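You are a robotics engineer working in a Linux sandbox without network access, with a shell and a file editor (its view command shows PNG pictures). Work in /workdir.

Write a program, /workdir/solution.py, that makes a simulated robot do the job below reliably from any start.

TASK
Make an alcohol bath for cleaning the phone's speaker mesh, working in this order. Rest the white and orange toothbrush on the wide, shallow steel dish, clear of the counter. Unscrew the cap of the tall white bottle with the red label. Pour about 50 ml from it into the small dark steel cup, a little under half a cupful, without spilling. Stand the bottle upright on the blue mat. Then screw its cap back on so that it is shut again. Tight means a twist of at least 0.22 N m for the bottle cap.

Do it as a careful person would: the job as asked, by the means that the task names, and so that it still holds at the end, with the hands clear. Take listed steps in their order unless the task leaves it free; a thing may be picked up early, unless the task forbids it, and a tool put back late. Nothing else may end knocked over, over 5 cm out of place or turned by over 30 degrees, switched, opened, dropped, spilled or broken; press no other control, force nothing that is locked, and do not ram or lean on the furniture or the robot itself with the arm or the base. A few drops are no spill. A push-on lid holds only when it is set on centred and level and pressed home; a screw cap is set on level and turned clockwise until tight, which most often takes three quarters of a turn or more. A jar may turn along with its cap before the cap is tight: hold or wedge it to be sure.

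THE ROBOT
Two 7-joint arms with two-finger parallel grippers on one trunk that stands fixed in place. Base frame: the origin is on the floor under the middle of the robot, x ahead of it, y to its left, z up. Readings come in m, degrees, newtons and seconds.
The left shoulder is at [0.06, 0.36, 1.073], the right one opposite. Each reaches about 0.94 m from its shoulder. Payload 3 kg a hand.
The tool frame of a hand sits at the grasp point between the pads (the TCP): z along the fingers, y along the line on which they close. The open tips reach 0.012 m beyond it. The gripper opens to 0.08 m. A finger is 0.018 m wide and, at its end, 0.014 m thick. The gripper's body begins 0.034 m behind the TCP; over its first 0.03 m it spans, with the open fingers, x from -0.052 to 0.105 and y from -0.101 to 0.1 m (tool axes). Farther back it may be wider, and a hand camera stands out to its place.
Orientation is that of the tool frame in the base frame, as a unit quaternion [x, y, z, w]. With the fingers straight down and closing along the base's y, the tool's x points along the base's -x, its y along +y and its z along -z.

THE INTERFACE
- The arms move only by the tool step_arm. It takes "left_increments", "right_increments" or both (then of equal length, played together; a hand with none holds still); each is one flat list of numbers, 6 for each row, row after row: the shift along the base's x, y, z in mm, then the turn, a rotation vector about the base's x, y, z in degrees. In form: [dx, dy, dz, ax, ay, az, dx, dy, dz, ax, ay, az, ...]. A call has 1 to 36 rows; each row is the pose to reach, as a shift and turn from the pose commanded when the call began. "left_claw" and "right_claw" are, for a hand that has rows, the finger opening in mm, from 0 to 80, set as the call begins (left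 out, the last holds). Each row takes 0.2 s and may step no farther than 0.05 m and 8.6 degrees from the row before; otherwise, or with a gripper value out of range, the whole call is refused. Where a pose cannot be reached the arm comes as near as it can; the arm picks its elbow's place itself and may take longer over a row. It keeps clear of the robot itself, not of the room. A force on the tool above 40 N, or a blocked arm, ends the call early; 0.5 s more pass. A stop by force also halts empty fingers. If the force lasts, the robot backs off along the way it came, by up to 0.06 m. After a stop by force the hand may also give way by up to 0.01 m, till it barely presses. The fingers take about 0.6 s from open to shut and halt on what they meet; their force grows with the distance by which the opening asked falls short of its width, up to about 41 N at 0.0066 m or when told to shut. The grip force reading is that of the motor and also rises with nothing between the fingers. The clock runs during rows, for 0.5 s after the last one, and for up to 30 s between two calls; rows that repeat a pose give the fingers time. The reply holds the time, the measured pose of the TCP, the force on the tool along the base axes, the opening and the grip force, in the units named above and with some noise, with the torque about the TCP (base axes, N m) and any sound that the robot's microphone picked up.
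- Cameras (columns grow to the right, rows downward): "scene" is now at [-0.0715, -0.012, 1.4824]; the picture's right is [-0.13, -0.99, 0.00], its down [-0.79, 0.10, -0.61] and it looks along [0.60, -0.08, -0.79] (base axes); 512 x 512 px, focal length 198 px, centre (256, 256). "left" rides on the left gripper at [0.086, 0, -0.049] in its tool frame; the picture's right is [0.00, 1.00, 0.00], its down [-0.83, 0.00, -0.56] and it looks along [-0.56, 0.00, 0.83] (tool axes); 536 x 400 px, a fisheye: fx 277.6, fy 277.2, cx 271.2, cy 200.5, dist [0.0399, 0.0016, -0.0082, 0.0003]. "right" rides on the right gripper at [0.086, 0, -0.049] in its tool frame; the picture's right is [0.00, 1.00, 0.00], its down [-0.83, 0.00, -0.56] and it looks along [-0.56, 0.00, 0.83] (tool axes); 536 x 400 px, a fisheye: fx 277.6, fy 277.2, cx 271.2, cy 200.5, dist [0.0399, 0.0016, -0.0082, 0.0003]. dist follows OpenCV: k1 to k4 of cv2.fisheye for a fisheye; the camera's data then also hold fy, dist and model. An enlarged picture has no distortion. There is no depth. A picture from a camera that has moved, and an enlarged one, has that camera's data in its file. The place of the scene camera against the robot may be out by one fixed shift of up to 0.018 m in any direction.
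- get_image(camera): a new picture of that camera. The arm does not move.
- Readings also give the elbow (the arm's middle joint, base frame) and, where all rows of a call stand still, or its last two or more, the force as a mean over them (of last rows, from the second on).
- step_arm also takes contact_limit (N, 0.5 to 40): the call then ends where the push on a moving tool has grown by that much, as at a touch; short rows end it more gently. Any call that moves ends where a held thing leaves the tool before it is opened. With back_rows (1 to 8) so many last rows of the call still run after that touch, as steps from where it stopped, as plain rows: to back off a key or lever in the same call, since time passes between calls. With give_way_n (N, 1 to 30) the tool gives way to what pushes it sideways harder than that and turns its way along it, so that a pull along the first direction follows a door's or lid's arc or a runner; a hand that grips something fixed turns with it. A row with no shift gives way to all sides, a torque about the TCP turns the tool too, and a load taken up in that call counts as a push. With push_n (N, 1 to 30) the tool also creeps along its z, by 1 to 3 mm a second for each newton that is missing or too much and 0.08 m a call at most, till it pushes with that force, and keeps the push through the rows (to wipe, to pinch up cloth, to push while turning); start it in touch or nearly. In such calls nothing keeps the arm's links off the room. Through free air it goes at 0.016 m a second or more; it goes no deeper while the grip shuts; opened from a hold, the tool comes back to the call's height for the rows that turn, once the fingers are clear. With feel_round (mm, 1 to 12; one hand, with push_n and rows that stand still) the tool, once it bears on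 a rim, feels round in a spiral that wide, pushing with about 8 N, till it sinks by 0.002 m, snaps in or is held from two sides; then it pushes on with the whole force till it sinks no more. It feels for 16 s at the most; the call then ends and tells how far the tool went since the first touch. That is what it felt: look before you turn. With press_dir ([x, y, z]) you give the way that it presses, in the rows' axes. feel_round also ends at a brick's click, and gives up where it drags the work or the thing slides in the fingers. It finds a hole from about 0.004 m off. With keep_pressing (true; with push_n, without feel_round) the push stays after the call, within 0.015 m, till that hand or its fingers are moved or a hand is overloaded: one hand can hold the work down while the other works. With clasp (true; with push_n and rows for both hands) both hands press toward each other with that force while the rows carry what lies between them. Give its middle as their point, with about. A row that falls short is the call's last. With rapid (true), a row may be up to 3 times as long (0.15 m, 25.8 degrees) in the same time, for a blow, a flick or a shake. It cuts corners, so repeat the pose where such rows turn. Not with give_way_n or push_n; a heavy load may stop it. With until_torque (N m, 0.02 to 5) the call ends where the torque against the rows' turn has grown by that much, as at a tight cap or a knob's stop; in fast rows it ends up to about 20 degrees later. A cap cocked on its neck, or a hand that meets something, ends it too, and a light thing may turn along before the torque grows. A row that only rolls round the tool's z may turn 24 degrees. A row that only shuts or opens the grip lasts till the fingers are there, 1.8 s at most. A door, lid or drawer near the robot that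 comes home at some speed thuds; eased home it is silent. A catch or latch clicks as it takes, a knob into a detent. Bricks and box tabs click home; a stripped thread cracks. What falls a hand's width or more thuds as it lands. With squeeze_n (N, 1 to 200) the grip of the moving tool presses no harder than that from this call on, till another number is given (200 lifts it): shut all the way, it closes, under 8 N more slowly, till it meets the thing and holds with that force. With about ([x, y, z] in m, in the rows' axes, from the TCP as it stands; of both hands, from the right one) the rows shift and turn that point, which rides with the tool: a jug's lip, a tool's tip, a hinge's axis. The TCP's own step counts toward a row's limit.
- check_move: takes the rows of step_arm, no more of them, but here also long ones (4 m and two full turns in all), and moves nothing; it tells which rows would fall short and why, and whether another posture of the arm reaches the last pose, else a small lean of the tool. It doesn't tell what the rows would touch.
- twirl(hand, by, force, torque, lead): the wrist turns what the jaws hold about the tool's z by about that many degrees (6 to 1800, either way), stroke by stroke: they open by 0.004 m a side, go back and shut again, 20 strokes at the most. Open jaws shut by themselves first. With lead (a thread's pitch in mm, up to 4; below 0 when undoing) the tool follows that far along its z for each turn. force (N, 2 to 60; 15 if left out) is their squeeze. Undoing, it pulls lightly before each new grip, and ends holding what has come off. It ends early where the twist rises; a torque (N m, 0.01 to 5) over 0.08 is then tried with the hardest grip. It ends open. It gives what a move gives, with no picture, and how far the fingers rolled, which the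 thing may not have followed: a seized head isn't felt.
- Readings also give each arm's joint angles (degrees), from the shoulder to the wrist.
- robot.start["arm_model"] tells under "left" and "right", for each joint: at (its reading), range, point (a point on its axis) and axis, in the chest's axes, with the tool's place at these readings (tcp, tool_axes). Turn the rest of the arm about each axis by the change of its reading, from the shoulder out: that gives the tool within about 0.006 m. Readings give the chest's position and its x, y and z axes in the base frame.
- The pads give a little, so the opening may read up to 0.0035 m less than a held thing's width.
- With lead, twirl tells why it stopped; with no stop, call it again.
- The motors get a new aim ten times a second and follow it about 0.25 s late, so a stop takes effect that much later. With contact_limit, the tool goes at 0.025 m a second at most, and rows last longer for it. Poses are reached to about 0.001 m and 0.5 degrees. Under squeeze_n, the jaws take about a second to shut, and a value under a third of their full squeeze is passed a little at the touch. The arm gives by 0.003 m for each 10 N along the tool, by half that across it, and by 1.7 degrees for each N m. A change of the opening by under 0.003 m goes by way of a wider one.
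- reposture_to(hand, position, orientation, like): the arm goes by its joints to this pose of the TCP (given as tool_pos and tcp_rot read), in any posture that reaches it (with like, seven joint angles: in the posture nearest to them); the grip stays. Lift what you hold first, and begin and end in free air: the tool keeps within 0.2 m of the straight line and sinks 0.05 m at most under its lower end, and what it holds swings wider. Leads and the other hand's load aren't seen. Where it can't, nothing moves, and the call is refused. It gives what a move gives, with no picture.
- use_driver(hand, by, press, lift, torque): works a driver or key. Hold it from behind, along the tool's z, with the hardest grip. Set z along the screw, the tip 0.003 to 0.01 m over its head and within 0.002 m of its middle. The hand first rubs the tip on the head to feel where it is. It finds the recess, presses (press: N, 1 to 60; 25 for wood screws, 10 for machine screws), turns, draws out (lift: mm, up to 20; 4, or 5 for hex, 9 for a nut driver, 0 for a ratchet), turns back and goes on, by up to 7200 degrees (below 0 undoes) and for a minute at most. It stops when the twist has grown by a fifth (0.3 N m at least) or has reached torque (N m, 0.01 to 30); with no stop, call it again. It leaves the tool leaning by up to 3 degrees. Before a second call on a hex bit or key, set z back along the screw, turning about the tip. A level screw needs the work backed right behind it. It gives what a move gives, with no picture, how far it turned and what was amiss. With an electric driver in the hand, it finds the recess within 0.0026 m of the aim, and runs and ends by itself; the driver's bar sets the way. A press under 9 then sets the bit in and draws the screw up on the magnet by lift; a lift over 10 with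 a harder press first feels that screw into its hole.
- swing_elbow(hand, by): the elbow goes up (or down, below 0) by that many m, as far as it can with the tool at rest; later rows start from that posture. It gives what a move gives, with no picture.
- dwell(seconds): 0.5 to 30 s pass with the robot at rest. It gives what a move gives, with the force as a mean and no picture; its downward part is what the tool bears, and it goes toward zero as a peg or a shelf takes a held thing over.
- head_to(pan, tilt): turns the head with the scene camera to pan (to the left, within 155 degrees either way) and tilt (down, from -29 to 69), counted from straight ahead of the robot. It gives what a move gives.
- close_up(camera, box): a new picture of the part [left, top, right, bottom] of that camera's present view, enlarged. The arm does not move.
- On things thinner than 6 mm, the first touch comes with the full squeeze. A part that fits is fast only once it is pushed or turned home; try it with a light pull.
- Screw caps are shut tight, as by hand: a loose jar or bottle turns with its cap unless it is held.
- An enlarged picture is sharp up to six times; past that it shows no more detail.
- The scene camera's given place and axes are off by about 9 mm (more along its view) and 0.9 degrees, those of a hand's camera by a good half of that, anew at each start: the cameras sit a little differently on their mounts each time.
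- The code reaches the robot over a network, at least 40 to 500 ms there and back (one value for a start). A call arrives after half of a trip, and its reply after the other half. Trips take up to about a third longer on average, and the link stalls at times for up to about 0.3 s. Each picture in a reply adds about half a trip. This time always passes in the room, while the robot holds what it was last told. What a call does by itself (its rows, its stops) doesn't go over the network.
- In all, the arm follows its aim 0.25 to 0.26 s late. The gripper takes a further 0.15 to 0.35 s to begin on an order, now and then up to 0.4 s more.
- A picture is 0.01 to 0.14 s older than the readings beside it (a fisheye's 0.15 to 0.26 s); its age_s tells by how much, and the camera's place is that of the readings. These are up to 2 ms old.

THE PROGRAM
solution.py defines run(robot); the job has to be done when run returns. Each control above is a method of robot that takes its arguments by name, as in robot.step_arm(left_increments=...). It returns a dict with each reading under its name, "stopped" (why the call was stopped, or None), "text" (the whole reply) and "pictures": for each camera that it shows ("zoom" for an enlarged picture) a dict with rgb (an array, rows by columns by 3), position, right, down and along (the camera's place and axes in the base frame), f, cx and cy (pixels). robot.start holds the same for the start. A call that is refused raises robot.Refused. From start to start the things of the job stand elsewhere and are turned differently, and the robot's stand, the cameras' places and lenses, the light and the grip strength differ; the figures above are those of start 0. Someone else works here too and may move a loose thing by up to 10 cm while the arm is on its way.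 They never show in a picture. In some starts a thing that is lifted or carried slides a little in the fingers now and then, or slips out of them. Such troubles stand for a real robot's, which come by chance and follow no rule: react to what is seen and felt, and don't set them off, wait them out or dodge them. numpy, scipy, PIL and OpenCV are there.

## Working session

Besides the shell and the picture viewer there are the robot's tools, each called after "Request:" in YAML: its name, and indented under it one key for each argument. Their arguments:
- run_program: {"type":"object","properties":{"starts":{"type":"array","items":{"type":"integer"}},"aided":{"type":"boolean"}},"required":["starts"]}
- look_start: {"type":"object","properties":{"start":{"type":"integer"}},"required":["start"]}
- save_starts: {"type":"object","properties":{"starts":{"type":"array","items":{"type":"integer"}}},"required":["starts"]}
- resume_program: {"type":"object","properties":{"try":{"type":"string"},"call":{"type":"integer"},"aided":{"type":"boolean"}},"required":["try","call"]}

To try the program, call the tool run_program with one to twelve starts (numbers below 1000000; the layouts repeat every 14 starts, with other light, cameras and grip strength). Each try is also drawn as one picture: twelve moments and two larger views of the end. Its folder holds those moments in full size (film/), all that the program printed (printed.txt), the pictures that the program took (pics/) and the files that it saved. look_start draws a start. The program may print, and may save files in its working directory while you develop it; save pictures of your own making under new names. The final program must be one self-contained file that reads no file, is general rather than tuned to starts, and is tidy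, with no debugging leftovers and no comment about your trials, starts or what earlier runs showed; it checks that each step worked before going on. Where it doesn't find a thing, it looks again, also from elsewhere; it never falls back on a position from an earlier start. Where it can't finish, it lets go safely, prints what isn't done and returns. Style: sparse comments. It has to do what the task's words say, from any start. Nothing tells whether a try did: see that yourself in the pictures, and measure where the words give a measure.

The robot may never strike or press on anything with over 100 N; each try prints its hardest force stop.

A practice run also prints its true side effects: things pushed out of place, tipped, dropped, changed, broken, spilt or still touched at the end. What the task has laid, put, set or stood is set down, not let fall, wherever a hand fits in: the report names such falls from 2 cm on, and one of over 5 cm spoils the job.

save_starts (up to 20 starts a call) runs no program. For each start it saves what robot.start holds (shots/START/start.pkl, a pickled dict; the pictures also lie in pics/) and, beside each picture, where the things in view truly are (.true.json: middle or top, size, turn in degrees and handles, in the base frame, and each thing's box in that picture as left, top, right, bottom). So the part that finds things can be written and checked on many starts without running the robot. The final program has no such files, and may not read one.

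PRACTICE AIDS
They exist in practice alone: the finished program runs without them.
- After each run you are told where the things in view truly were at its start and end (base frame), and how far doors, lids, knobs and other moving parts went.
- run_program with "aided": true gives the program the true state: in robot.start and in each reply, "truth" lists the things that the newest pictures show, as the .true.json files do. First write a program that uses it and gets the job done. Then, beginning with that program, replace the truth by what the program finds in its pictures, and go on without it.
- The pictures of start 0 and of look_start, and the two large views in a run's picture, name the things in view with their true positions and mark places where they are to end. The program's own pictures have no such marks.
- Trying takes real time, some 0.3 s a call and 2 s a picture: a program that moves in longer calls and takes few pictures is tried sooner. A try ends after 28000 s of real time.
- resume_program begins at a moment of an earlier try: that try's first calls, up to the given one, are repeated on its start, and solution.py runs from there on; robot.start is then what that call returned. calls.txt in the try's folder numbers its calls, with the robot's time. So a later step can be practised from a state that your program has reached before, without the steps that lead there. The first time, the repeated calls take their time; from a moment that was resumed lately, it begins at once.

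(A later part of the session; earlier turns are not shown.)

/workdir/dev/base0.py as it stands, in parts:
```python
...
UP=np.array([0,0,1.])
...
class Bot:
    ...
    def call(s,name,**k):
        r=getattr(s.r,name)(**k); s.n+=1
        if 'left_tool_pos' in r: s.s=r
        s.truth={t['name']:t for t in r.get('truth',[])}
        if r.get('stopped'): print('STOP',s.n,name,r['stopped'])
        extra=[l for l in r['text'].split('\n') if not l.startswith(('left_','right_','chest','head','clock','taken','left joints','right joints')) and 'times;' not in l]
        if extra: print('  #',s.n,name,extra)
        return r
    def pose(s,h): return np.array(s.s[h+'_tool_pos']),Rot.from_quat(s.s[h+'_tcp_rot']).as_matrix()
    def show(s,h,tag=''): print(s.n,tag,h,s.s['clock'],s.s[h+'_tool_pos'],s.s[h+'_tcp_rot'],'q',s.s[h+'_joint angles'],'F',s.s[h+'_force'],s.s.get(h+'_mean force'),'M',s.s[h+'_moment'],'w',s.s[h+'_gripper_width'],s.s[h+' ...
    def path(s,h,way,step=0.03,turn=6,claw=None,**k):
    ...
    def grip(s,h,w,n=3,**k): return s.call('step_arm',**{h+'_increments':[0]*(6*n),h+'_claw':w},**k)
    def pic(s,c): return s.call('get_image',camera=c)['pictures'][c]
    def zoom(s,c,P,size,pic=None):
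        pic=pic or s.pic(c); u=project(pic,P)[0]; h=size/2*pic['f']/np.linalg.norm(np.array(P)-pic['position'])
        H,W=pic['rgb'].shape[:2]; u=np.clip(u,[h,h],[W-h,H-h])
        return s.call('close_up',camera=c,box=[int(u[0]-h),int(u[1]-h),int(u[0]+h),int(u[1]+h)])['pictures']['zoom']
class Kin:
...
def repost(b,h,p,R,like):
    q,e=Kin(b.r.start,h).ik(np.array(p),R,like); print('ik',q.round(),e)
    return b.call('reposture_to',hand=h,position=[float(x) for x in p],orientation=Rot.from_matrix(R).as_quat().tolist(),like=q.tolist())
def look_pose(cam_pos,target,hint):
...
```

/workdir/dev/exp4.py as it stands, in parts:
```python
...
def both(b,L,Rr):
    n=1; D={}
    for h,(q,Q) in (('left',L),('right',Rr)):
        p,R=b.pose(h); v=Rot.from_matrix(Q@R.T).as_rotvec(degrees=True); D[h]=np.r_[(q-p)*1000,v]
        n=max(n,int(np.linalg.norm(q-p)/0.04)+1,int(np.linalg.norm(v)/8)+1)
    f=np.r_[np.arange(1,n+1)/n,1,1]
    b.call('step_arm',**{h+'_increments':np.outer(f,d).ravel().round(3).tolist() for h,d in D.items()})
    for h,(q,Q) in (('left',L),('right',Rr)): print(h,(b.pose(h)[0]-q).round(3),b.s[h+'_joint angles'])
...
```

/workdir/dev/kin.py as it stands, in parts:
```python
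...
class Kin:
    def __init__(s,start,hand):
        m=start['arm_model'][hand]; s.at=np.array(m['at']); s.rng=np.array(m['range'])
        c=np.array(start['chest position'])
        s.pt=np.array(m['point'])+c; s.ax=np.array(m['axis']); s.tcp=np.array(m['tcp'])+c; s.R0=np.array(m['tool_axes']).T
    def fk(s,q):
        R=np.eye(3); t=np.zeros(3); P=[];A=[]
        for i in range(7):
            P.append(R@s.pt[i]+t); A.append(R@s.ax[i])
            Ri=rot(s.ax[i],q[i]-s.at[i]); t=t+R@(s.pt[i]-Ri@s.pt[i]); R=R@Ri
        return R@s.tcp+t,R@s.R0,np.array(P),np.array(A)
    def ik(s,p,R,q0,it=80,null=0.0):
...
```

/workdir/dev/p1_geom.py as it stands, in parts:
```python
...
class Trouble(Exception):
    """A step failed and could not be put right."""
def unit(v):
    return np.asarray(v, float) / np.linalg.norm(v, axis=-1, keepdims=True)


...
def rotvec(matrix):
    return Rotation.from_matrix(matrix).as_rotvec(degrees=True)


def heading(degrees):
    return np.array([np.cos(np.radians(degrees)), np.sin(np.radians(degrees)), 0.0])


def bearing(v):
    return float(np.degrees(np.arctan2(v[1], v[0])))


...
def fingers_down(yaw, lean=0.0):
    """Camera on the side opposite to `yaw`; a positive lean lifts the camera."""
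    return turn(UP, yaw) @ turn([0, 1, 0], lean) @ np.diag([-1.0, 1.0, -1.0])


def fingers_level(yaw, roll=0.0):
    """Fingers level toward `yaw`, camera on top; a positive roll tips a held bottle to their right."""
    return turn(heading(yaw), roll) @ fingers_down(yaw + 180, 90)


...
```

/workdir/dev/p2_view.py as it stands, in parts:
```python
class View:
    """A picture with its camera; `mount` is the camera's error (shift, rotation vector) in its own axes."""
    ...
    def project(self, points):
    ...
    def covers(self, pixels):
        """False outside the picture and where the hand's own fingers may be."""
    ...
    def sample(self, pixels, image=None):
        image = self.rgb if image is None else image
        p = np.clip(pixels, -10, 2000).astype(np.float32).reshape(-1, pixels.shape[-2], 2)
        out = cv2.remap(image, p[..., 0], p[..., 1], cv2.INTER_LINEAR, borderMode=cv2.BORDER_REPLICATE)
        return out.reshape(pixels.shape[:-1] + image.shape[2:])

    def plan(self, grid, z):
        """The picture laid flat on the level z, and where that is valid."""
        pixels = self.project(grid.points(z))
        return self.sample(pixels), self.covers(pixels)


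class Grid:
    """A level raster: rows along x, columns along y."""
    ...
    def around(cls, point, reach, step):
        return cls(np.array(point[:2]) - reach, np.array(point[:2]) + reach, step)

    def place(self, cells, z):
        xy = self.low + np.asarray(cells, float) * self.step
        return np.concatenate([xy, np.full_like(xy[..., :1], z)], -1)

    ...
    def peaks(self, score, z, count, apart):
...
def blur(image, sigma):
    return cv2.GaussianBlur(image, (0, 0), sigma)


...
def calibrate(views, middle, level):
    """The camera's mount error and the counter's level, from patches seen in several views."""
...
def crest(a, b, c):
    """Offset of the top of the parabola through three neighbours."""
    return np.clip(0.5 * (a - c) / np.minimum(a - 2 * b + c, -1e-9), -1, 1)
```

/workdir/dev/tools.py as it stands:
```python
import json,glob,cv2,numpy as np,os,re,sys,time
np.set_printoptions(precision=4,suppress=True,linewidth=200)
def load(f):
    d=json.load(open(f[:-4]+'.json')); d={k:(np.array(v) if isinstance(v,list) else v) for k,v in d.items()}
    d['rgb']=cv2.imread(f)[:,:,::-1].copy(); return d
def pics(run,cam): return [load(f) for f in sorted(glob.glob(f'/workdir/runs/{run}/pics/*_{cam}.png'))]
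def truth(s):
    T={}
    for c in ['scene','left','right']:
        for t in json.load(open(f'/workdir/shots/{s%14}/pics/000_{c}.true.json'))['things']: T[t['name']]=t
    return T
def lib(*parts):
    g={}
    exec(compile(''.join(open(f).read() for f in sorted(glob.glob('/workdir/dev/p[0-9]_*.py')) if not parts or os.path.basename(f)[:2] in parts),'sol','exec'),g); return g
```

```bash
cd /workdir/dev; cat > p3_find.py <<'E'
def ring_map(view, grid, z, radius):
    """How well the edges on the level z follow a circle round each cell (0 to 1), and the share in view."""
    image, valid = view.plan(grid, z)
    grey = blur(np.log(image.mean(2) + 15), 0.8)
    gr, gc = np.gradient(grey)
    slope = (gr + 1j * gc) ** 2
    slope = slope / (abs(slope) + 0.015 ** 2) * valid
    n = int(radius / grid.step) + 5
    offset = np.add.outer(np.arange(-n, n + 1), 1j * np.arange(-n, n + 1))
    ring = np.exp(-0.5 * ((abs(offset) - radius / grid.step) / 1.2) ** 2)
    ring /= ring.sum()
    wave = ring * np.exp(2j * np.angle(offset))

    def sweep(a, kernel):
        return cv2.filter2D(a.astype(np.float32), -1, kernel.astype(np.float32), borderType=cv2.BORDER_CONSTANT)
    return sweep(slope.real, wave.real) + sweep(slope.imag, wave.imag), sweep(valid, ring)


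def find_rings(views, grid, z, radius, count=3):
    maps = [ring_map(v, grid, z, radius) for v in views]
    score = sum(m for m, _ in maps) / np.maximum(sum(s for _, s in maps), 0.5 * len(views) + 0.3)
    return grid.peaks(score, z, count, radius)


def whiteness(view):
    return np.log(blur(0.6 * view.rgb.min(2) + 0.4 * view.rgb.max(2), 0.7) + 15)


def find_bottle(views, grid, level):
    """The foot whose two flanks best part something white from something darker, and how well (0 to 1)."""
    feet, total, count = grid.points(level), 0, 0
    for view in views:
        white = whiteness(view)
        lit = np.median(white) + 0.35
        away = (feet - view.eye) * [1, 1, 0]
        far = np.maximum(np.linalg.norm(away, axis=-1, keepdims=True), 1e-6)
        sine = np.minimum(BOTTLE_R / far, 1)
        for side in (-1, 1):
            out = (side * np.sqrt(1 - sine**2) * np.cross(away, UP) - sine * away) / far
            for h in np.arange(0.015, 0.14, 0.02):
                inner, outer = (view.project(feet + h * UP + r * out) for r in (BOTTLE_R - 0.007, BOTTLE_R + 0.007))
                seen = view.covers(inner) & view.covers(outer) & (sine[..., 0] < 0.7)
                a, b = view.sample(inner, white), view.sample(outer, white)
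                total = total + seen * np.clip(np.minimum(a - b, 2 * (a - lit)) / 0.5, -0.5, 1)
                count = count + seen
    return grid.peaks(total / np.maximum(count, 7 * len(views) + 4), level, 1, BOTTLE_R)[0]


def colours(image):
    """Soft masks of the mat's blue, the brush's orange, and white."""
    r, g, b = np.moveaxis(image + 8, -1, 0)
    top, low = image.max(-1) + 8, image.min(-1) + 8
    blue = (np.minimum(g, b) > 1.45 * r) & (g > 0.6 * b) & (b > 0.75 * g) & (g > 60)
    orange = np.clip((r / b - 1.5) / 0.6, 0, 1) * (g > 0.36 * r) * (g < 0.78 * r) * (r > 70)
    white = np.clip((low / top - 0.6) / 0.15, 0, 1) * np.clip((low - 75) / 40, 0, 1)
    return blue, orange.astype(np.float32), white.astype(np.float32)


def mean_plan(views, grid, z, feature):
    plans = [v.plan(grid, z) for v in views]
    return sum(feature(image) * valid for image, valid in plans) / np.maximum(sum(valid for _, valid in plans), 1)


def find_brush(views, grid, level):
    """The brush's middle, the way to its tail and the match (0 to 1): orange tail, orange and white waist, white neck."""
    z = level + 0.011
    orange = mean_plan(views, grid, z, lambda image: colours(image)[1]).astype(np.float32)
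    white = mean_plan(views, grid, z, lambda image: colours(image)[2]).astype(np.float32)
    body = np.minimum(orange + white, 1)
    n = int(0.1 / grid.step)
    offset = np.moveaxis(np.indices((2 * n + 1, 2 * n + 1)) - n, 0, -1) * grid.step

    def match(angle):
        along, across = offset @ heading(angle)[:2], abs(offset @ heading(angle + 90)[:2])

        def mean(image, start, end, inner, outer):
            kernel = ((along > start) & (along < end) & (across >= inner) & (across < outer)).astype(np.float32)
            return cv2.filter2D(image, -1, kernel / kernel.sum(), borderType=cv2.BORDER_CONSTANT)
        line = mean(body, -0.085, 0.09, 0, 0.005) - mean(body, -0.085, 0.09, 0.011, 0.018)
        tail = mean(orange, 0.04, 0.085, 0, 0.005) - mean(orange, -0.085, -0.04, 0, 0.005)
        return grid.peaks(np.minimum(line * 0.7 + tail * 0.3, 3 * tail), z, 1, 0.01)[0] + (angle,)
    middle, score, angle = max((match(a) for a in range(0, 360, 6)), key=lambda m: m[1])

    offset = (grid.points(z) - middle)[..., :2]
    tail = heading(angle)[:2]
    near = (abs(offset @ tail) < 0.1) & (abs(offset @ [-tail[1], tail[0]]) < 0.012) & (body > 0.4)
    if near.sum() < 30:
        return middle, heading(angle), 0.0
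    points = offset[near]
    axis = np.linalg.svd(points - points.mean(0), full_matrices=False)[2][0]
    axis *= np.sign(axis @ tail)
    along = points @ axis
    waist = np.percentile(along, 99.5) - BRUSH_L / 2 + 0.003
    beside = points[abs(along - waist) < 0.015]
    if len(beside) == 0:
        return middle, heading(angle), 0.0
    centre = beside.mean(0) + axis * (waist - beside.mean(0) @ axis)
    return middle + np.r_[centre, 0], np.r_[axis, 0], score


def find_mat(views, grid, level):
    """The mat's outline, and for each cell how far it lies inside bare blue."""
    blue = mean_plan(views, grid, level + MAT_H, lambda image: colours(image)[0]) > 0.5
    labels, count = ndimage.label(ndimage.binary_closing(blue, iterations=1))
    if count == 0:
        return None
    mat = labels == 1 + np.argmax(np.bincount(labels.ravel())[1:])
    if mat.sum() * grid.step**2 < 0.02:
        return None
    outline = cv2.convexHull(np.argwhere(mat).astype(np.int32))[:, 0]
    return grid.place(outline, level), ndimage.distance_transform_edt(mat) * grid.step


def clutter_map(views, grid, level):
    """The share of things other than bare counter under a bottle that stands on each cell."""
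    plans = [v.plan(grid, level) for v in views]
    stack = np.array([np.where(valid[..., None], np.log(blur(image, 1) + 10), np.nan) for image, valid in plans])
    seen = np.isfinite(stack[..., 0]).any(0)
    bare = np.nanmedian(stack, axis=(1, 2), keepdims=True)
    change = np.nan_to_num(stack - bare, nan=9)
    shade = change.mean(-1)
    tint = np.linalg.norm(change - shade[..., None], axis=-1)
    odd = (np.maximum(abs(shade - 0.1) / 0.45, tint / 0.13).min(0) > 1) | ~seen
    n = int((BOTTLE_R + 0.012) / grid.step)
    disc = cv2.getStructuringElement(cv2.MORPH_ELLIPSE, (2 * n + 1, 2 * n + 1)).astype(np.float32)
    return cv2.filter2D(odd.astype(np.float32), -1, disc / disc.sum())


E
cat > t2.py <<'E'
from tools import *
globals().update(lib())
out=[]
for s in (0,3,5,8):
  T=truth(s); V={}
  for cam,mid in (('left',[0.64,0.12]),('right',[0.6,-0.33])):
    P=pics(f'006_start{s}',cam); V[cam]=[View(P[i]) for i in [4,0,1,2,3]]; m,l=calibrate(V[cam],mid,0.8)
  A=V['left']+V['right']
  g=Grid([0.3,-0.75],[1.05,0.45],0.0015); t=time.time()
  f=lambda L,n:[((p-T[n]['centre'])[:2].round(3).tolist(),round(sc,2)) for p,sc in L]
  print(s,'cup',f(find_rings(A,g,0.852,CUP_R),'steel rinse cup'),time.time()-t); t=time.time()
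  print(s,'cup R',f(find_rings(V['right'],g,0.852,CUP_R),'steel rinse cup'),time.time()-t); t=time.time()
  print(s,'cup 1',[f(find_rings([v],Grid.around(T['steel rinse cup']['centre'],0.16,0.001),0.852,CUP_R,2),'steel rinse cup') for v in V['right'][:3]]); t=time.time()
  print(s,'dish',f(find_rings(A,g,0.842,DISH_R),'steel parts dish'),time.time()-t); t=time.time()
  print(s,'dish 1',[f(find_rings([v],Grid.around(T['steel parts dish']['centre'],0.2,0.0015),0.842,DISH_R,2),'steel parts dish') for v in V['left'][:3]]); t=time.time()
  print(s,'bottle',f([find_bottle(A,Grid([0.3,-0.75],[1.05,0.45],0.006),0.8)],'alcohol bottle'),time.time()-t); t=time.time()
  p,a,sc=find_brush(A,Grid([0.3,-0.75],[1.05,0.45],0.0025),0.8); print(s,'brush',(p-T['toothbrush']['centre']).round(3),bearing(a),sc,time.time()-t); t=time.time()
  g=Grid([0.3,-0.75],[1.05,0.45],0.003)
  o,d=find_mat(A,g,0.8); print('mat',o.min(0),o.max(0),d.max())
  c=clutter_map(A,g,0.8)
  im=mean_plan([A[0]],g,0.8,lambda i:i[...,1])
  out.append(np.hstack([im,c*600,d*3000])[::-1])
cv2.imwrite('/workdir/v/a.png',np.clip(np.vstack(out),0,255).astype(np.uint8))
E
python3 t2.py
```

```text
0 cup [([-0.001, 0.001], 0.51), ([0.227, 0.445], 0.26), ([-0.021, 0.14], 0.21)] 1.035670518875122
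0 cup R [([-0.001, 0.001], 0.61), ([0.087, 0.503], 0.29), ([-0.033, 0.154], 0.27)] 0.508120059967041
0 cup 1 [[([0.005, 0.0], 0.57), ([-0.058, 0.133], 0.42)], [([-0.152, 0.072], 0.63), ([-0.003, 0.001], 0.6)], [([0.001, 0.004], 0.64), ([0.046, 0.149], 0.63)]]
0 dish [([-0.001, 0.001], 0.54), ([-0.245, 0.233], 0.2), ([-0.404, -0.029], 0.15)] 1.1260004043579102
0 dish 1 [[([-0.001, 0.001], 0.73), ([-0.077, 0.006], 0.38)], [([0.001, -0.001], 0.75), ([0.086, 0.15], 0.28)], [([-0.001, -0.001], 0.45), ([-0.2, 0.006], 0.22)]]
0 bottle [([0.001, 0.004], 0.71)] 0.7327675819396973
0 brush [ 0.048 -0.696  0.002] 178.6937755941295 0.8161841034889221 2.5439960956573486
mat [ 0.513 -0.018  0.8  ] [0.741 0.297 0.8  ] 0.078
3 cup [([-0.003, 0.004], 0.5), ([0.112, 0.533], 0.24), ([-0.14, 0.794], 0.22)] 1.1809759140014648
3 cup R [([-0.003, 0.002], 0.65), ([-0.018, 0.592], 0.38), ([0.04, 0.359], 0.34)] 0.5772716999053955
3 cup 1 [[([-0.003, 0.004], 0.64), ([-0.007, 0.112], 0.41)], [([-0.004, 0.003], 0.59), ([0.001, 0.112], 0.34)], [([0.001, -0.001], 0.72), ([0.055, 0.129], 0.69)]]
3 dish [([-0.001, 0.0], 0.55), ([-0.245, 0.234], 0.18), ([-0.426, 0.023], 0.16)] 1.2652528285980225
3 dish 1 [[([-0.001, 0.001], 0.69), ([-0.077, 0.013], 0.36)], [([-0.001, 0.001], 0.73), ([0.074, 0.152], 0.25)], [([-0.002, -0.001], 0.58), ([-0.2, 0.01], 0.23)]]
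3 bottle [([0.003, 0.003], 0.51)] 0.850588321685791
3 brush [ 0.048 -0.695  0.002] 178.8435801181718 0.7894045114517212 2.333545207977295
mat [ 0.513 -0.069  0.8  ] [0.741 0.246 0.8  ] 0.078
5 cup [([0.0, 0.002], 0.63), ([-0.111, 0.806], 0.24), ([0.005, 0.656], 0.24)] 1.09600830078125
5 cup R [([-0.001, 0.001], 0.68), ([0.014, 0.6], 0.33), ([0.066, 0.602], 0.32)] 0.5126993656158447
5 cup 1 [[([0.029, 0.075], 0.94), ([-0.001, -0.001], 0.71)], [([-0.001, 0.0], 0.67), ([-0.019, 0.099], 0.47)], [([-0.093, -0.034], 0.83), ([0.001, 0.002], 0.75)]]
5 dish [([0.0, 0.001], 0.72), ([-0.195, -0.056], 0.17), ([-0.234, 0.231], 0.16)] 1.1564280986785889
5 dish 1 [[([-0.0, 0.001], 0.77), ([-0.053, 0.139], 0.33)], [([0.001, 0.003], 0.68), ([0.115, 0.128], 0.28)], [([0.001, 0.001], 0.83), ([-0.188, 0.004], 0.3)]]
5 bottle [([0.001, 0.005], 0.77)] 0.7535567283630371
5 brush [ 0.045 -0.699  0.002] 178.85575028966264 0.8292977213859558 1.8964431285858154
mat [ 0.414 -0.018  0.8  ] [0.642 0.297 0.8  ] 0.078
8 cup [([-0.001, -0.002], 0.55), ([0.252, 0.411], 0.22), ([0.129, 0.517], 0.22)] 0.9884665012359619
8 cup R [([-0.001, -0.002], 0.6), ([0.172, 0.469], 0.33), ([0.123, 0.454], 0.32)] 0.4760618209838867
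8 cup 1 [[([-0.002, 0.0], 0.67), ([-0.137, -0.012], 0.48)], [([-0.002, -0.001], 0.71), ([-0.075, 0.007], 0.53)], [([0.0, 0.003], 0.73), ([0.066, 0.141], 0.6)]]
8 dish [([-0.002, -0.0], 0.7), ([-0.242, 0.233], 0.16), ([-0.159, 0.097], 0.16)] 1.06361985206604
8 dish 1 [[([-0.0, -0.001], 0.8), ([-0.069, 0.132], 0.36)], [([0.001, -0.001], 0.81), ([-0.068, -0.131], 0.27)], [([-0.002, -0.002], 0.72), ([-0.048, 0.139], 0.27)]]
8 bottle [([0.0, 0.005], 0.73)] 0.7273800373077393
8 brush [ 0.047 -0.697  0.002] 178.83276959200478 0.8179751038551331 1.8714478015899658
mat [ 0.465 -0.018  0.8  ] [0.69  0.297 0.8  ] 0.078
```

View /workdir/v/a.png

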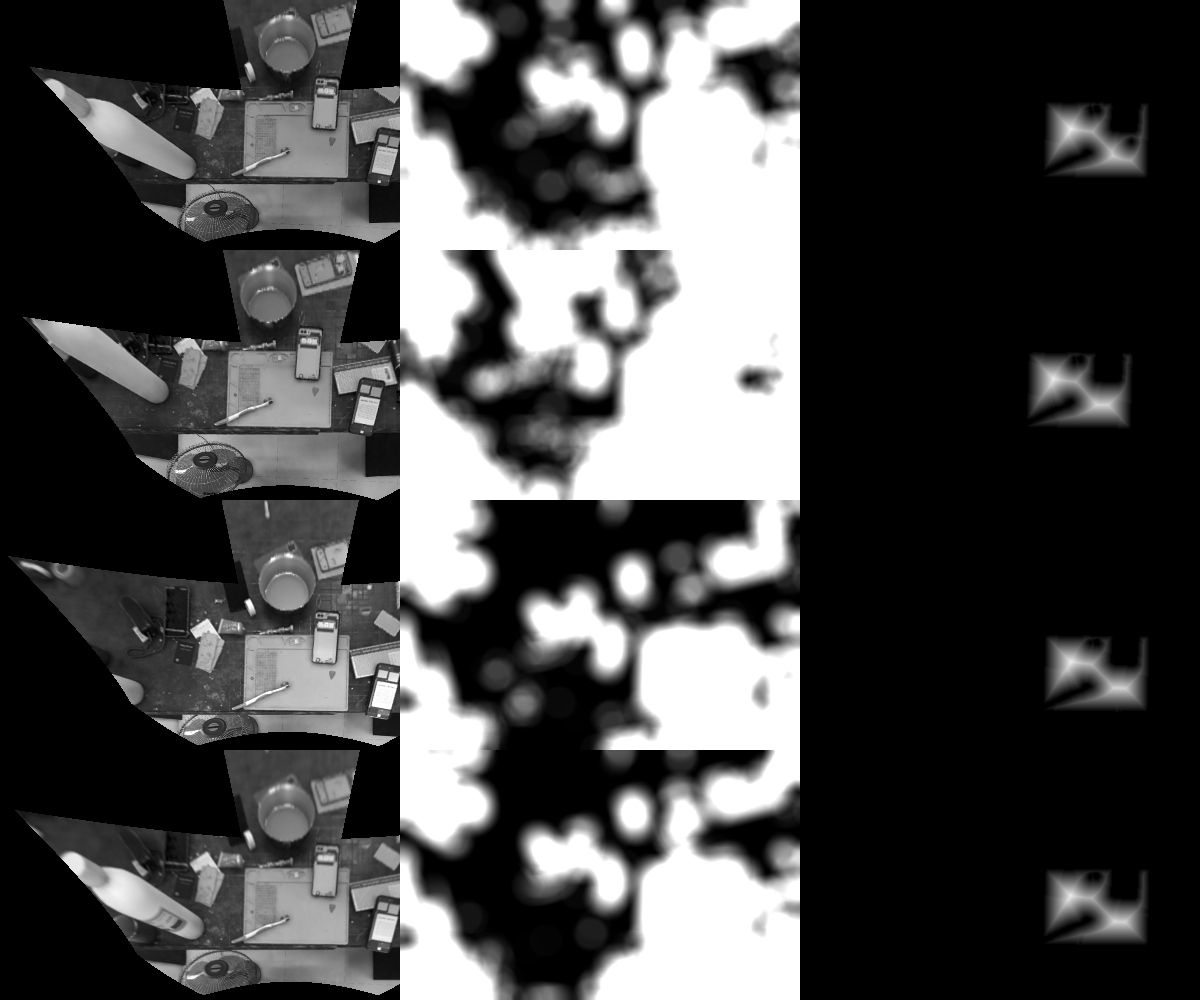

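```bash
cd /workdir/dev; python3 - <<'E'
s=open('p3_find.py').read()
s=s.replace("""    orange = np.clip((r / b - 1.5) / 0.6, 0, 1) * (g > 0.36 * r) * (g < 0.78 * r) * (r > 70)
""","""    hue = (g - b) / np.maximum(r - b, 1)
    orange = np.clip((r / b - 1.3) / 0.5, 0, 1) * (hue > 0.24) * (hue < 0.62) * (r > 80)
""")
open('p3_find.py','w').write(s)
E
cat > p4_fit.py <<'E'
def trace(view, image, points, outward, reach, feature):
    """Rays to the feature that lies within `reach` of each point, along `outward`, and its strength.

    The feature is 'fall' (darker outward), 'rise', 'edge' (either) or 'line' (thin and bright).
    """
    offsets = np.linspace(-reach, reach, 41)
    pixels = view.project(points[:, None] + offsets[:, None] * outward[:, None])
    step = np.linalg.norm(pixels[:, -1] - pixels[:, 0], axis=1, keepdims=True) / 40 + 1e-6
    along = unit(pixels[:, -1] - pixels[:, 0] + 1e-9)[:, None]
    if feature == 'line':
        response = view.sample(pixels, image) - np.maximum(*(view.sample(pixels + k * along, image) for k in (-4, 4)))
    else:
        response = view.sample(pixels - 1.2 * along, image) - view.sample(pixels + 1.2 * along, image)
        response = {'fall': response, 'rise': -response, 'edge': abs(response)}[feature]
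    response = response * (1 - 0.5 * (offsets / reach) ** 2)
    best = np.clip(np.argmax(response, 1), 1, 39)
    rows = np.arange(len(points))
    shift = crest(*(response[rows, best + k] for k in (-1, 0, 1)))
    found = pixels[rows, best] + along[:, 0] * step * shift[:, None]
    h, w = image.shape
    inside = (found > 3).all(1) & (found < [w - 4, h - 4]).all(1)
    return view.rays(found), response[rows, best] * inside


def spokes(axis, count):
    u = unit(np.cross(axis, [1, 0, 0] if abs(axis[0]) < 0.8 else [0, 1, 0]))
    angles = np.linspace(0, 2 * np.pi, count, endpoint=False)[:, None]
    return np.cos(angles) * u + np.sin(angles) * np.cross(axis, u)


def fit_ring(views, centre, radius, feature, reach, slack=0.0003):
    """The centre of a level ring and the share of it that was seen; `slack` is the doubt about its height."""
    out, guess = spokes(UP, 120), np.array(centre, float)
    images = [np.log(blur(v.rgb.mean(2), 1.0) + 15) for v in views]
    centre, share = guess, 0.0
    for span in (reach, reach / 2, 0.0008, 0.0006):
        traces = [trace(v, image, centre + radius * out, out, span, feature) for v, image in zip(views, images)]
        strong = np.concatenate([strength > 0.03 for _, strength in traces])
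        if strong.sum() < 20:
            return centre, 0.0

        def misses(c):
            hits = [v.eye + rays * (c[2] - v.eye[2]) / rays[:, 2:] for v, (rays, _) in zip(views, traces)]
            return (np.linalg.norm(np.vstack(hits) - c, axis=1) - radius)[strong]
        centre = least_squares(lambda c: np.r_[misses(c) * 1000, 0.2 * (c[2] - guess[2]) / slack], centre,
                               loss='soft_l1', f_scale=0.1, x_scale=0.001).x
        share = float(np.sum(abs(misses(centre)) < 0.00015 + 0.008 * radius)) / len(strong)
    return centre, share


def flanks(eye, foot, axis, heights, radii, slopes=0.0):
    """Points on both outlines of a round body, as seen from `eye`, and the way out at each."""
    offset = eye - foot
    rise = offset @ axis
    toward = offset - rise * axis
    far = np.linalg.norm(toward)
    cosine = np.clip((radii - slopes * (heights - rise)) / far, -1, 1)[:, None]
    out = np.vstack([(cosine * toward + side * np.sqrt(1 - cosine**2) * np.cross(axis, toward)) / far
                     for side in (-1, 1)])
    return foot + np.tile(heights, 2)[:, None] * axis + np.tile(radii, 2)[:, None] * out, out


def fit_bottle(views, foot):
    """The foot of the standing bottle from its flanks, and the share of the worse flank that was seen."""
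    heights = np.linspace(0.012, 0.13, 40)
    images = [whiteness(v) for v in views]
    foot, share = np.array(foot, float), 0.0
    for span in (0.009, 0.004, 0.002):
        traces = [trace(v, image, *flanks(v.eye, foot, UP, heights, np.full(40, BOTTLE_R)), span, 'fall')
                  for v, image in zip(views, images)]
        strong = np.array([strength > 0.06 for _, strength in traces])
        if strong.sum() < 16:
            return foot, 0.0

        def misses(xy):
            return np.array([abs(unit(np.cross(rays, UP))[:, :2] @ (xy - v.eye[:2])) - BOTTLE_R
                             for v, (rays, _) in zip(views, traces)])
        foot[:2] = least_squares(lambda xy: np.r_[misses(xy)[strong] * 1000, (xy - foot[:2]) * 30], foot[:2],
                                 loss='soft_l1', f_scale=0.3, x_scale=0.001).x
        share = float((strong & (abs(misses(foot[:2])) < 0.001)).reshape(-1, 2, 40).mean((0, 2)).min())
    return foot, share


E
cat > p5_rig.py <<'E'
class Rig:
    """Moves and pictures, with the latest readings at hand."""

    def __init__(self, robot):
        self.robot, self.state = robot, robot.start
        self.mount = {'left': np.zeros(6), 'right': np.zeros(6)}

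    def call(self, name, **arguments):
        reply = getattr(self.robot, name)(**arguments)
        if 'left_tool_pos' in reply:
            self.state = reply
        return reply

    def pose(self, hand):
        return np.array(self.state[hand + '_tool_pos']), Rotation.from_quat(self.state[hand + '_tcp_rot']).as_matrix()

    def width(self, hand):
        return self.state[hand + '_gripper_width']

    def force(self, hand, seconds):
        return np.array(self.call('dwell', seconds=seconds)[hand + '_mean force'])

    def rows(self, hand, poses):
        p, r = self.pose(hand)
        return [round(float(x), 3) for q, s in poses for x in (*(q - p) * 1000, *rotvec(s @ r.T))]

    def course(self, hand, way, step, spin, count=None):
        """Poses through the waypoints that set off and arrive gently; None keeps a place or a rotation."""
        poses = [self.pose(hand)]
        for p, r in way:
            poses.append((poses[-1][0] if p is None else np.array(p, float), poses[-1][1] if r is None else r))
        turns = [rotvec(b[1] @ a[1].T) for a, b in zip(poses, poses[1:])]
        lengths = [max(np.linalg.norm(b[0] - a[0]) / step, np.linalg.norm(t) / spin, 1e-6)
                   for a, b, t in zip(poses, poses[1:], turns)]
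        marks = np.r_[0, np.cumsum(lengths)]
        count = count or int(np.ceil(marks[-1] + min(marks[-1], 2)))
        pace = np.minimum(np.minimum(np.arange(count), np.arange(count)[::-1]) + 1, 3)
        course = []
        for s in np.cumsum(pace) / pace.sum() * marks[-1]:
            i = min(np.searchsorted(marks, s), len(lengths)) - 1
            part = (s - marks[i]) / lengths[i]
            course.append((poses[i][0] + part * (poses[i + 1][0] - poses[i][0]),
                           Rotation.from_rotvec(turns[i] * part, degrees=True).as_matrix() @ poses[i][1]))
        return course

    def follow(self, hand, way, step=0.04, spin=7.5, claw=None, **options):
        """Goes through the waypoints; gives the reason if it was stopped on the way."""
        course = self.course(hand, way, step, spin)
        if claw is not None:
            options[hand + '_claw'] = claw
        while course:
            start = self.pose(hand)[1]
            wide = [i for i, (_, r) in enumerate(course) if np.linalg.norm(rotvec(r @ start.T)) > 160]
            count = min([34] + wide)
            part, course = course[:count], course[count:]
            reply = self.call('step_arm', **{hand + '_increments': self.rows(hand, part + part[-1:] * 2)}, **options)
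            if reply['stopped']:
                return reply['stopped']
            miss, skew = self.error(hand, *part[-1])
            if miss > 0.012 or skew > 4:
                return f'fell short by {miss * 1000:.0f} mm and {skew:.0f} degrees'
        return None

    def error(self, hand, p, r):
        now = self.pose(hand)
        return np.linalg.norm(now[0] - p), np.linalg.norm(rotvec(now[1] @ r.T))

    def go(self, hand, *way, **options):
        stopped = self.follow(hand, way, **options)
        if stopped:
            raise Trouble(f'the {hand} arm did not arrive ({stopped})')

    def go_both(self, left, right):
        goals = {'left': left, 'right': right}
        count = max(len(self.course(hand, [goal], 0.04, 7.5)) for hand, goal in goals.items())
        courses = {hand: self.course(hand, [goal], 0.04, 7.5, min(count, 33)) for hand, goal in goals.items()}
        self.call('step_arm', **{hand + '_increments': self.rows(hand, c + c[-1:] * 3) for hand, c in courses.items()})

    def trim(self, hand, p, r):
        """Takes out what a move left over."""
        for _ in range(3):
            miss, skew = self.error(hand, p, r)
            if miss < 0.0006 and skew < 0.4:
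                return
            self.go(hand, (p, r))

    def reaches(self, hand, *way):
        reply = self.call('check_move', **{hand + '_increments': self.rows(hand, way)})
        return 'fall short' not in reply['text']

    def repose(self, hand, p, r, like):
        reply = self.call('reposture_to', hand=hand, position=[float(x) for x in p],
                          orientation=Rotation.from_matrix(r).as_quat().tolist(), like=like)
        if reply['stopped']:
            raise Trouble(f'the {hand} arm could not change its posture ({reply["stopped"]})')

    def grip(self, hand, opening, **options):
        self.call('step_arm', **{hand + '_increments': [0] * 18, hand + '_claw': opening}, **options)
        return self.width(hand)

    def look(self, hand):
        return View(self.call('get_image', camera=hand)['pictures'][hand], self.mount[hand])

    def camera(self, hand):
        """The hand's camera where it is now, with the first picture in place of a new one."""
        p, r = self.pose(hand)
        first = self.robot.start['pictures'][hand]
        carry = r @ Rotation.from_quat(self.robot.start[hand + '_tcp_rot']).as_matrix().T
        data = {**first, **{k: carry @ first[k] for k in ('right', 'down', 'along')}}
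        data['position'] = p + carry @ (first['position'] - self.robot.start[hand + '_tool_pos'])
        return View(data, self.mount[hand])

    def zoom(self, hand, point, size):
        """A close-up, about `size` m wide, round the point."""
        camera = self.camera(hand)
        height, width = camera.rgb.shape[:2]
        half = min(max(size / 2 * camera.f[0] / np.linalg.norm(point - camera.eye), 22), height / 2 - 1)
        x, y = np.clip(camera.project(point), half, [width - half, height - half])
        box = [int(x - half), int(y - half), int(x + half), int(y + half)]
        return View(self.call('close_up', camera=hand, box=box)['pictures']['zoom'], self.mount[hand])


E
cat > t3.py <<'E'
from tools import *
from kin import Kin
import pickle
globals().update(lib())
st=pickle.load(open('/workdir/shots/0/start.pkl','rb')); K=Kin(st,'left')
for D in (0.78,0.82,0.86,0.90,0.94):
    row=[]
    for lean in (17,22,27,32,37,42):
        p=np.array([0.06,0.36,0])+heading(-20)*D+[0,0,0.848]
        q,e=K.ik(p,fingers_down(160,lean),[20,50,0,60,0,60,-150],it=200); row.append((lean,round(e*1000),round(q[3]),round(q[1])))
    print(D,row)
K=Kin(st,'right')
for c in [(0.494,-0.304),(0.57,-0.446),(0.684,-0.479),(0.655,-0.516),(0.45,-0.55)]:
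  for psi in (60,75,90):
    o=[]
    for roll in (60,90):
        p=np.array([*c,0.915])-0.115*heading(psi-90)
        q,e=K.ik(p,fingers_level(psi,roll),[-25,20,0,140,90,90,15+roll],it=200); o.append((round(e*1000),q.round().astype(int).tolist()))
    print(c,psi,o,K.fk(q)[2][4].round(2))
E
python3 t3.py; python3 t2.py | grep brush
```

```text
0.78 [(17, 0, 82, 50), (22, 0, 87, 49), (27, 0, 90, 48), (32, 0, 93, 48), (37, 0, 95, 49), (42, 0, 96, 49)]
0.82 [(17, 0, 66, 58), (22, 0, 72, 56), (27, 0, 77, 55), (32, 0, 80, 55), (37, 0, 83, 55), (42, 0, 85, 55)]
0.86 [(17, 0, 36, 75), (22, 0, 51, 68), (27, 0, 58, 65), (32, 0, 64, 63), (37, 0, 67, 63), (42, 0, 70, 63)]
0.9 [(17, 41, 20, 83), (22, 31, 25, 82), (27, 18, 32, 79), (32, 3, 23, 85), (37, 0, 41, 77), (42, 0, 47, 75)]
0.94 [(17, 79, 20, 83), (22, 67, 20, 84), (27, 56, 20, 85), (32, 49, 23, 85), (37, 39, 33, 81), (42, 29, 40, 78)]
(0.494, -0.304) 60 [(0, [-21, 6, 5, 169, 104, 88, 65]), (0, [-21, 6, 5, 169, 104, 88, 95])] [ 0.28 -0.42  1.  ]
(0.494, -0.304) 75 [(0, [-24, 11, 0, 161, 82, 91, 69]), (0, [-24, 11, 0, 161, 82, 91, 99])] [ 0.32 -0.47  1.  ]
(0.494, -0.304) 90 [(0, [-25, 16, -2, 151, 64, 96, 72]), (0, [-25, 16, -2, 151, 64, 96, 102])] [ 0.36 -0.51  1.  ]
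(0.57, -0.446) 60 [(0, [-30, 17, -5, 148, 86, 92, 75]), (0, [-30, 17, -5, 148, 86, 92, 105])] [ 0.35 -0.56  1.  ]
(0.57, -0.446) 75 [(0, [-31, 23, -7, 138, 69, 100, 77]), (0, [-31, 23, -7, 138, 69, 100, 107])] [ 0.38 -0.61  1.  ]
(0.57, -0.446) 90 [(0, [-32, 30, -7, 125, 56, 108, 79]), (0, [-32, 30, -7, 125, 56, 108, 109])] [ 0.43 -0.65  1.  ]
(0.684, -0.479) 60 [(0, [-28, 28, -2, 129, 91, 91, 84]), (0, [-28, 28, -2, 129, 91, 91, 114])] [ 0.45 -0.58  1.  ]
(0.684, -0.479) 75 [(0, [-30, 34, -4, 117, 75, 100, 87]), (0, [-30, 34, -4, 117, 75, 100, 117])] [ 0.48 -0.64  0.99]
(0.684, -0.479) 90 [(0, [-32, 42, -4, 101, 62, 112, 90]), (0, [-27, 43, -9, 101, 64, 114, 119])] [ 0.53 -0.69  0.99]
(0.655, -0.516) 60 [(0, [-31, 27, -5, 129, 86, 94, 83]), (0, [-31, 27, -5, 129, 86, 94, 113])] [ 0.42 -0.62  1.  ]
(0.655, -0.516) 75 [(0, [-33, 34, -6, 117, 71, 104, 86]), (0, [-33, 34, -6, 117, 71, 104, 116])] [ 0.45 -0.68  0.99]
(0.655, -0.516) 90 [(0, [-35, 42, -6, 101, 59, 115, 88]), (0, [-35, 42, -6, 101, 59, 115, 118])] [ 0.5  -0.72  0.99]
(0.45, -0.55) 60 [(0, [-43, 18, -17, 148, 63, 102, 71]), (0, [-43, 18, -17, 148, 63, 102, 101])] [ 0.23 -0.66  1.  ]
(0.45, -0.55) 75 [(0, [-43, 24, -17, 136, 50, 109, 71]), (0, [-43, 24, -17, 136, 50, 109, 101])] [ 0.27 -0.72  1.  ]
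(0.45, -0.55) 90 [(0, [-42, 31, -15, 124, 39, 116, 70]), (0, [-42, 31, -15, 124, 39, 116, 100])] [ 0.32 -0.76  1.  ]
0 brush [-0.002 -0.     0.002] -114.10227543454353 0.8351849317550659 3.1605870723724365
3 brush [-0.001 -0.     0.002] -114.13445814020346 0.8345928192138672 1.9563021659851074
5 brush [-0.002 -0.     0.002] -114.36619054775998 0.8222933411598206 1.9492788314819336
8 brush [-0.002 -0.     0.002] -114.0729931594382 0.8252326250076294 1.9257073402404785
```

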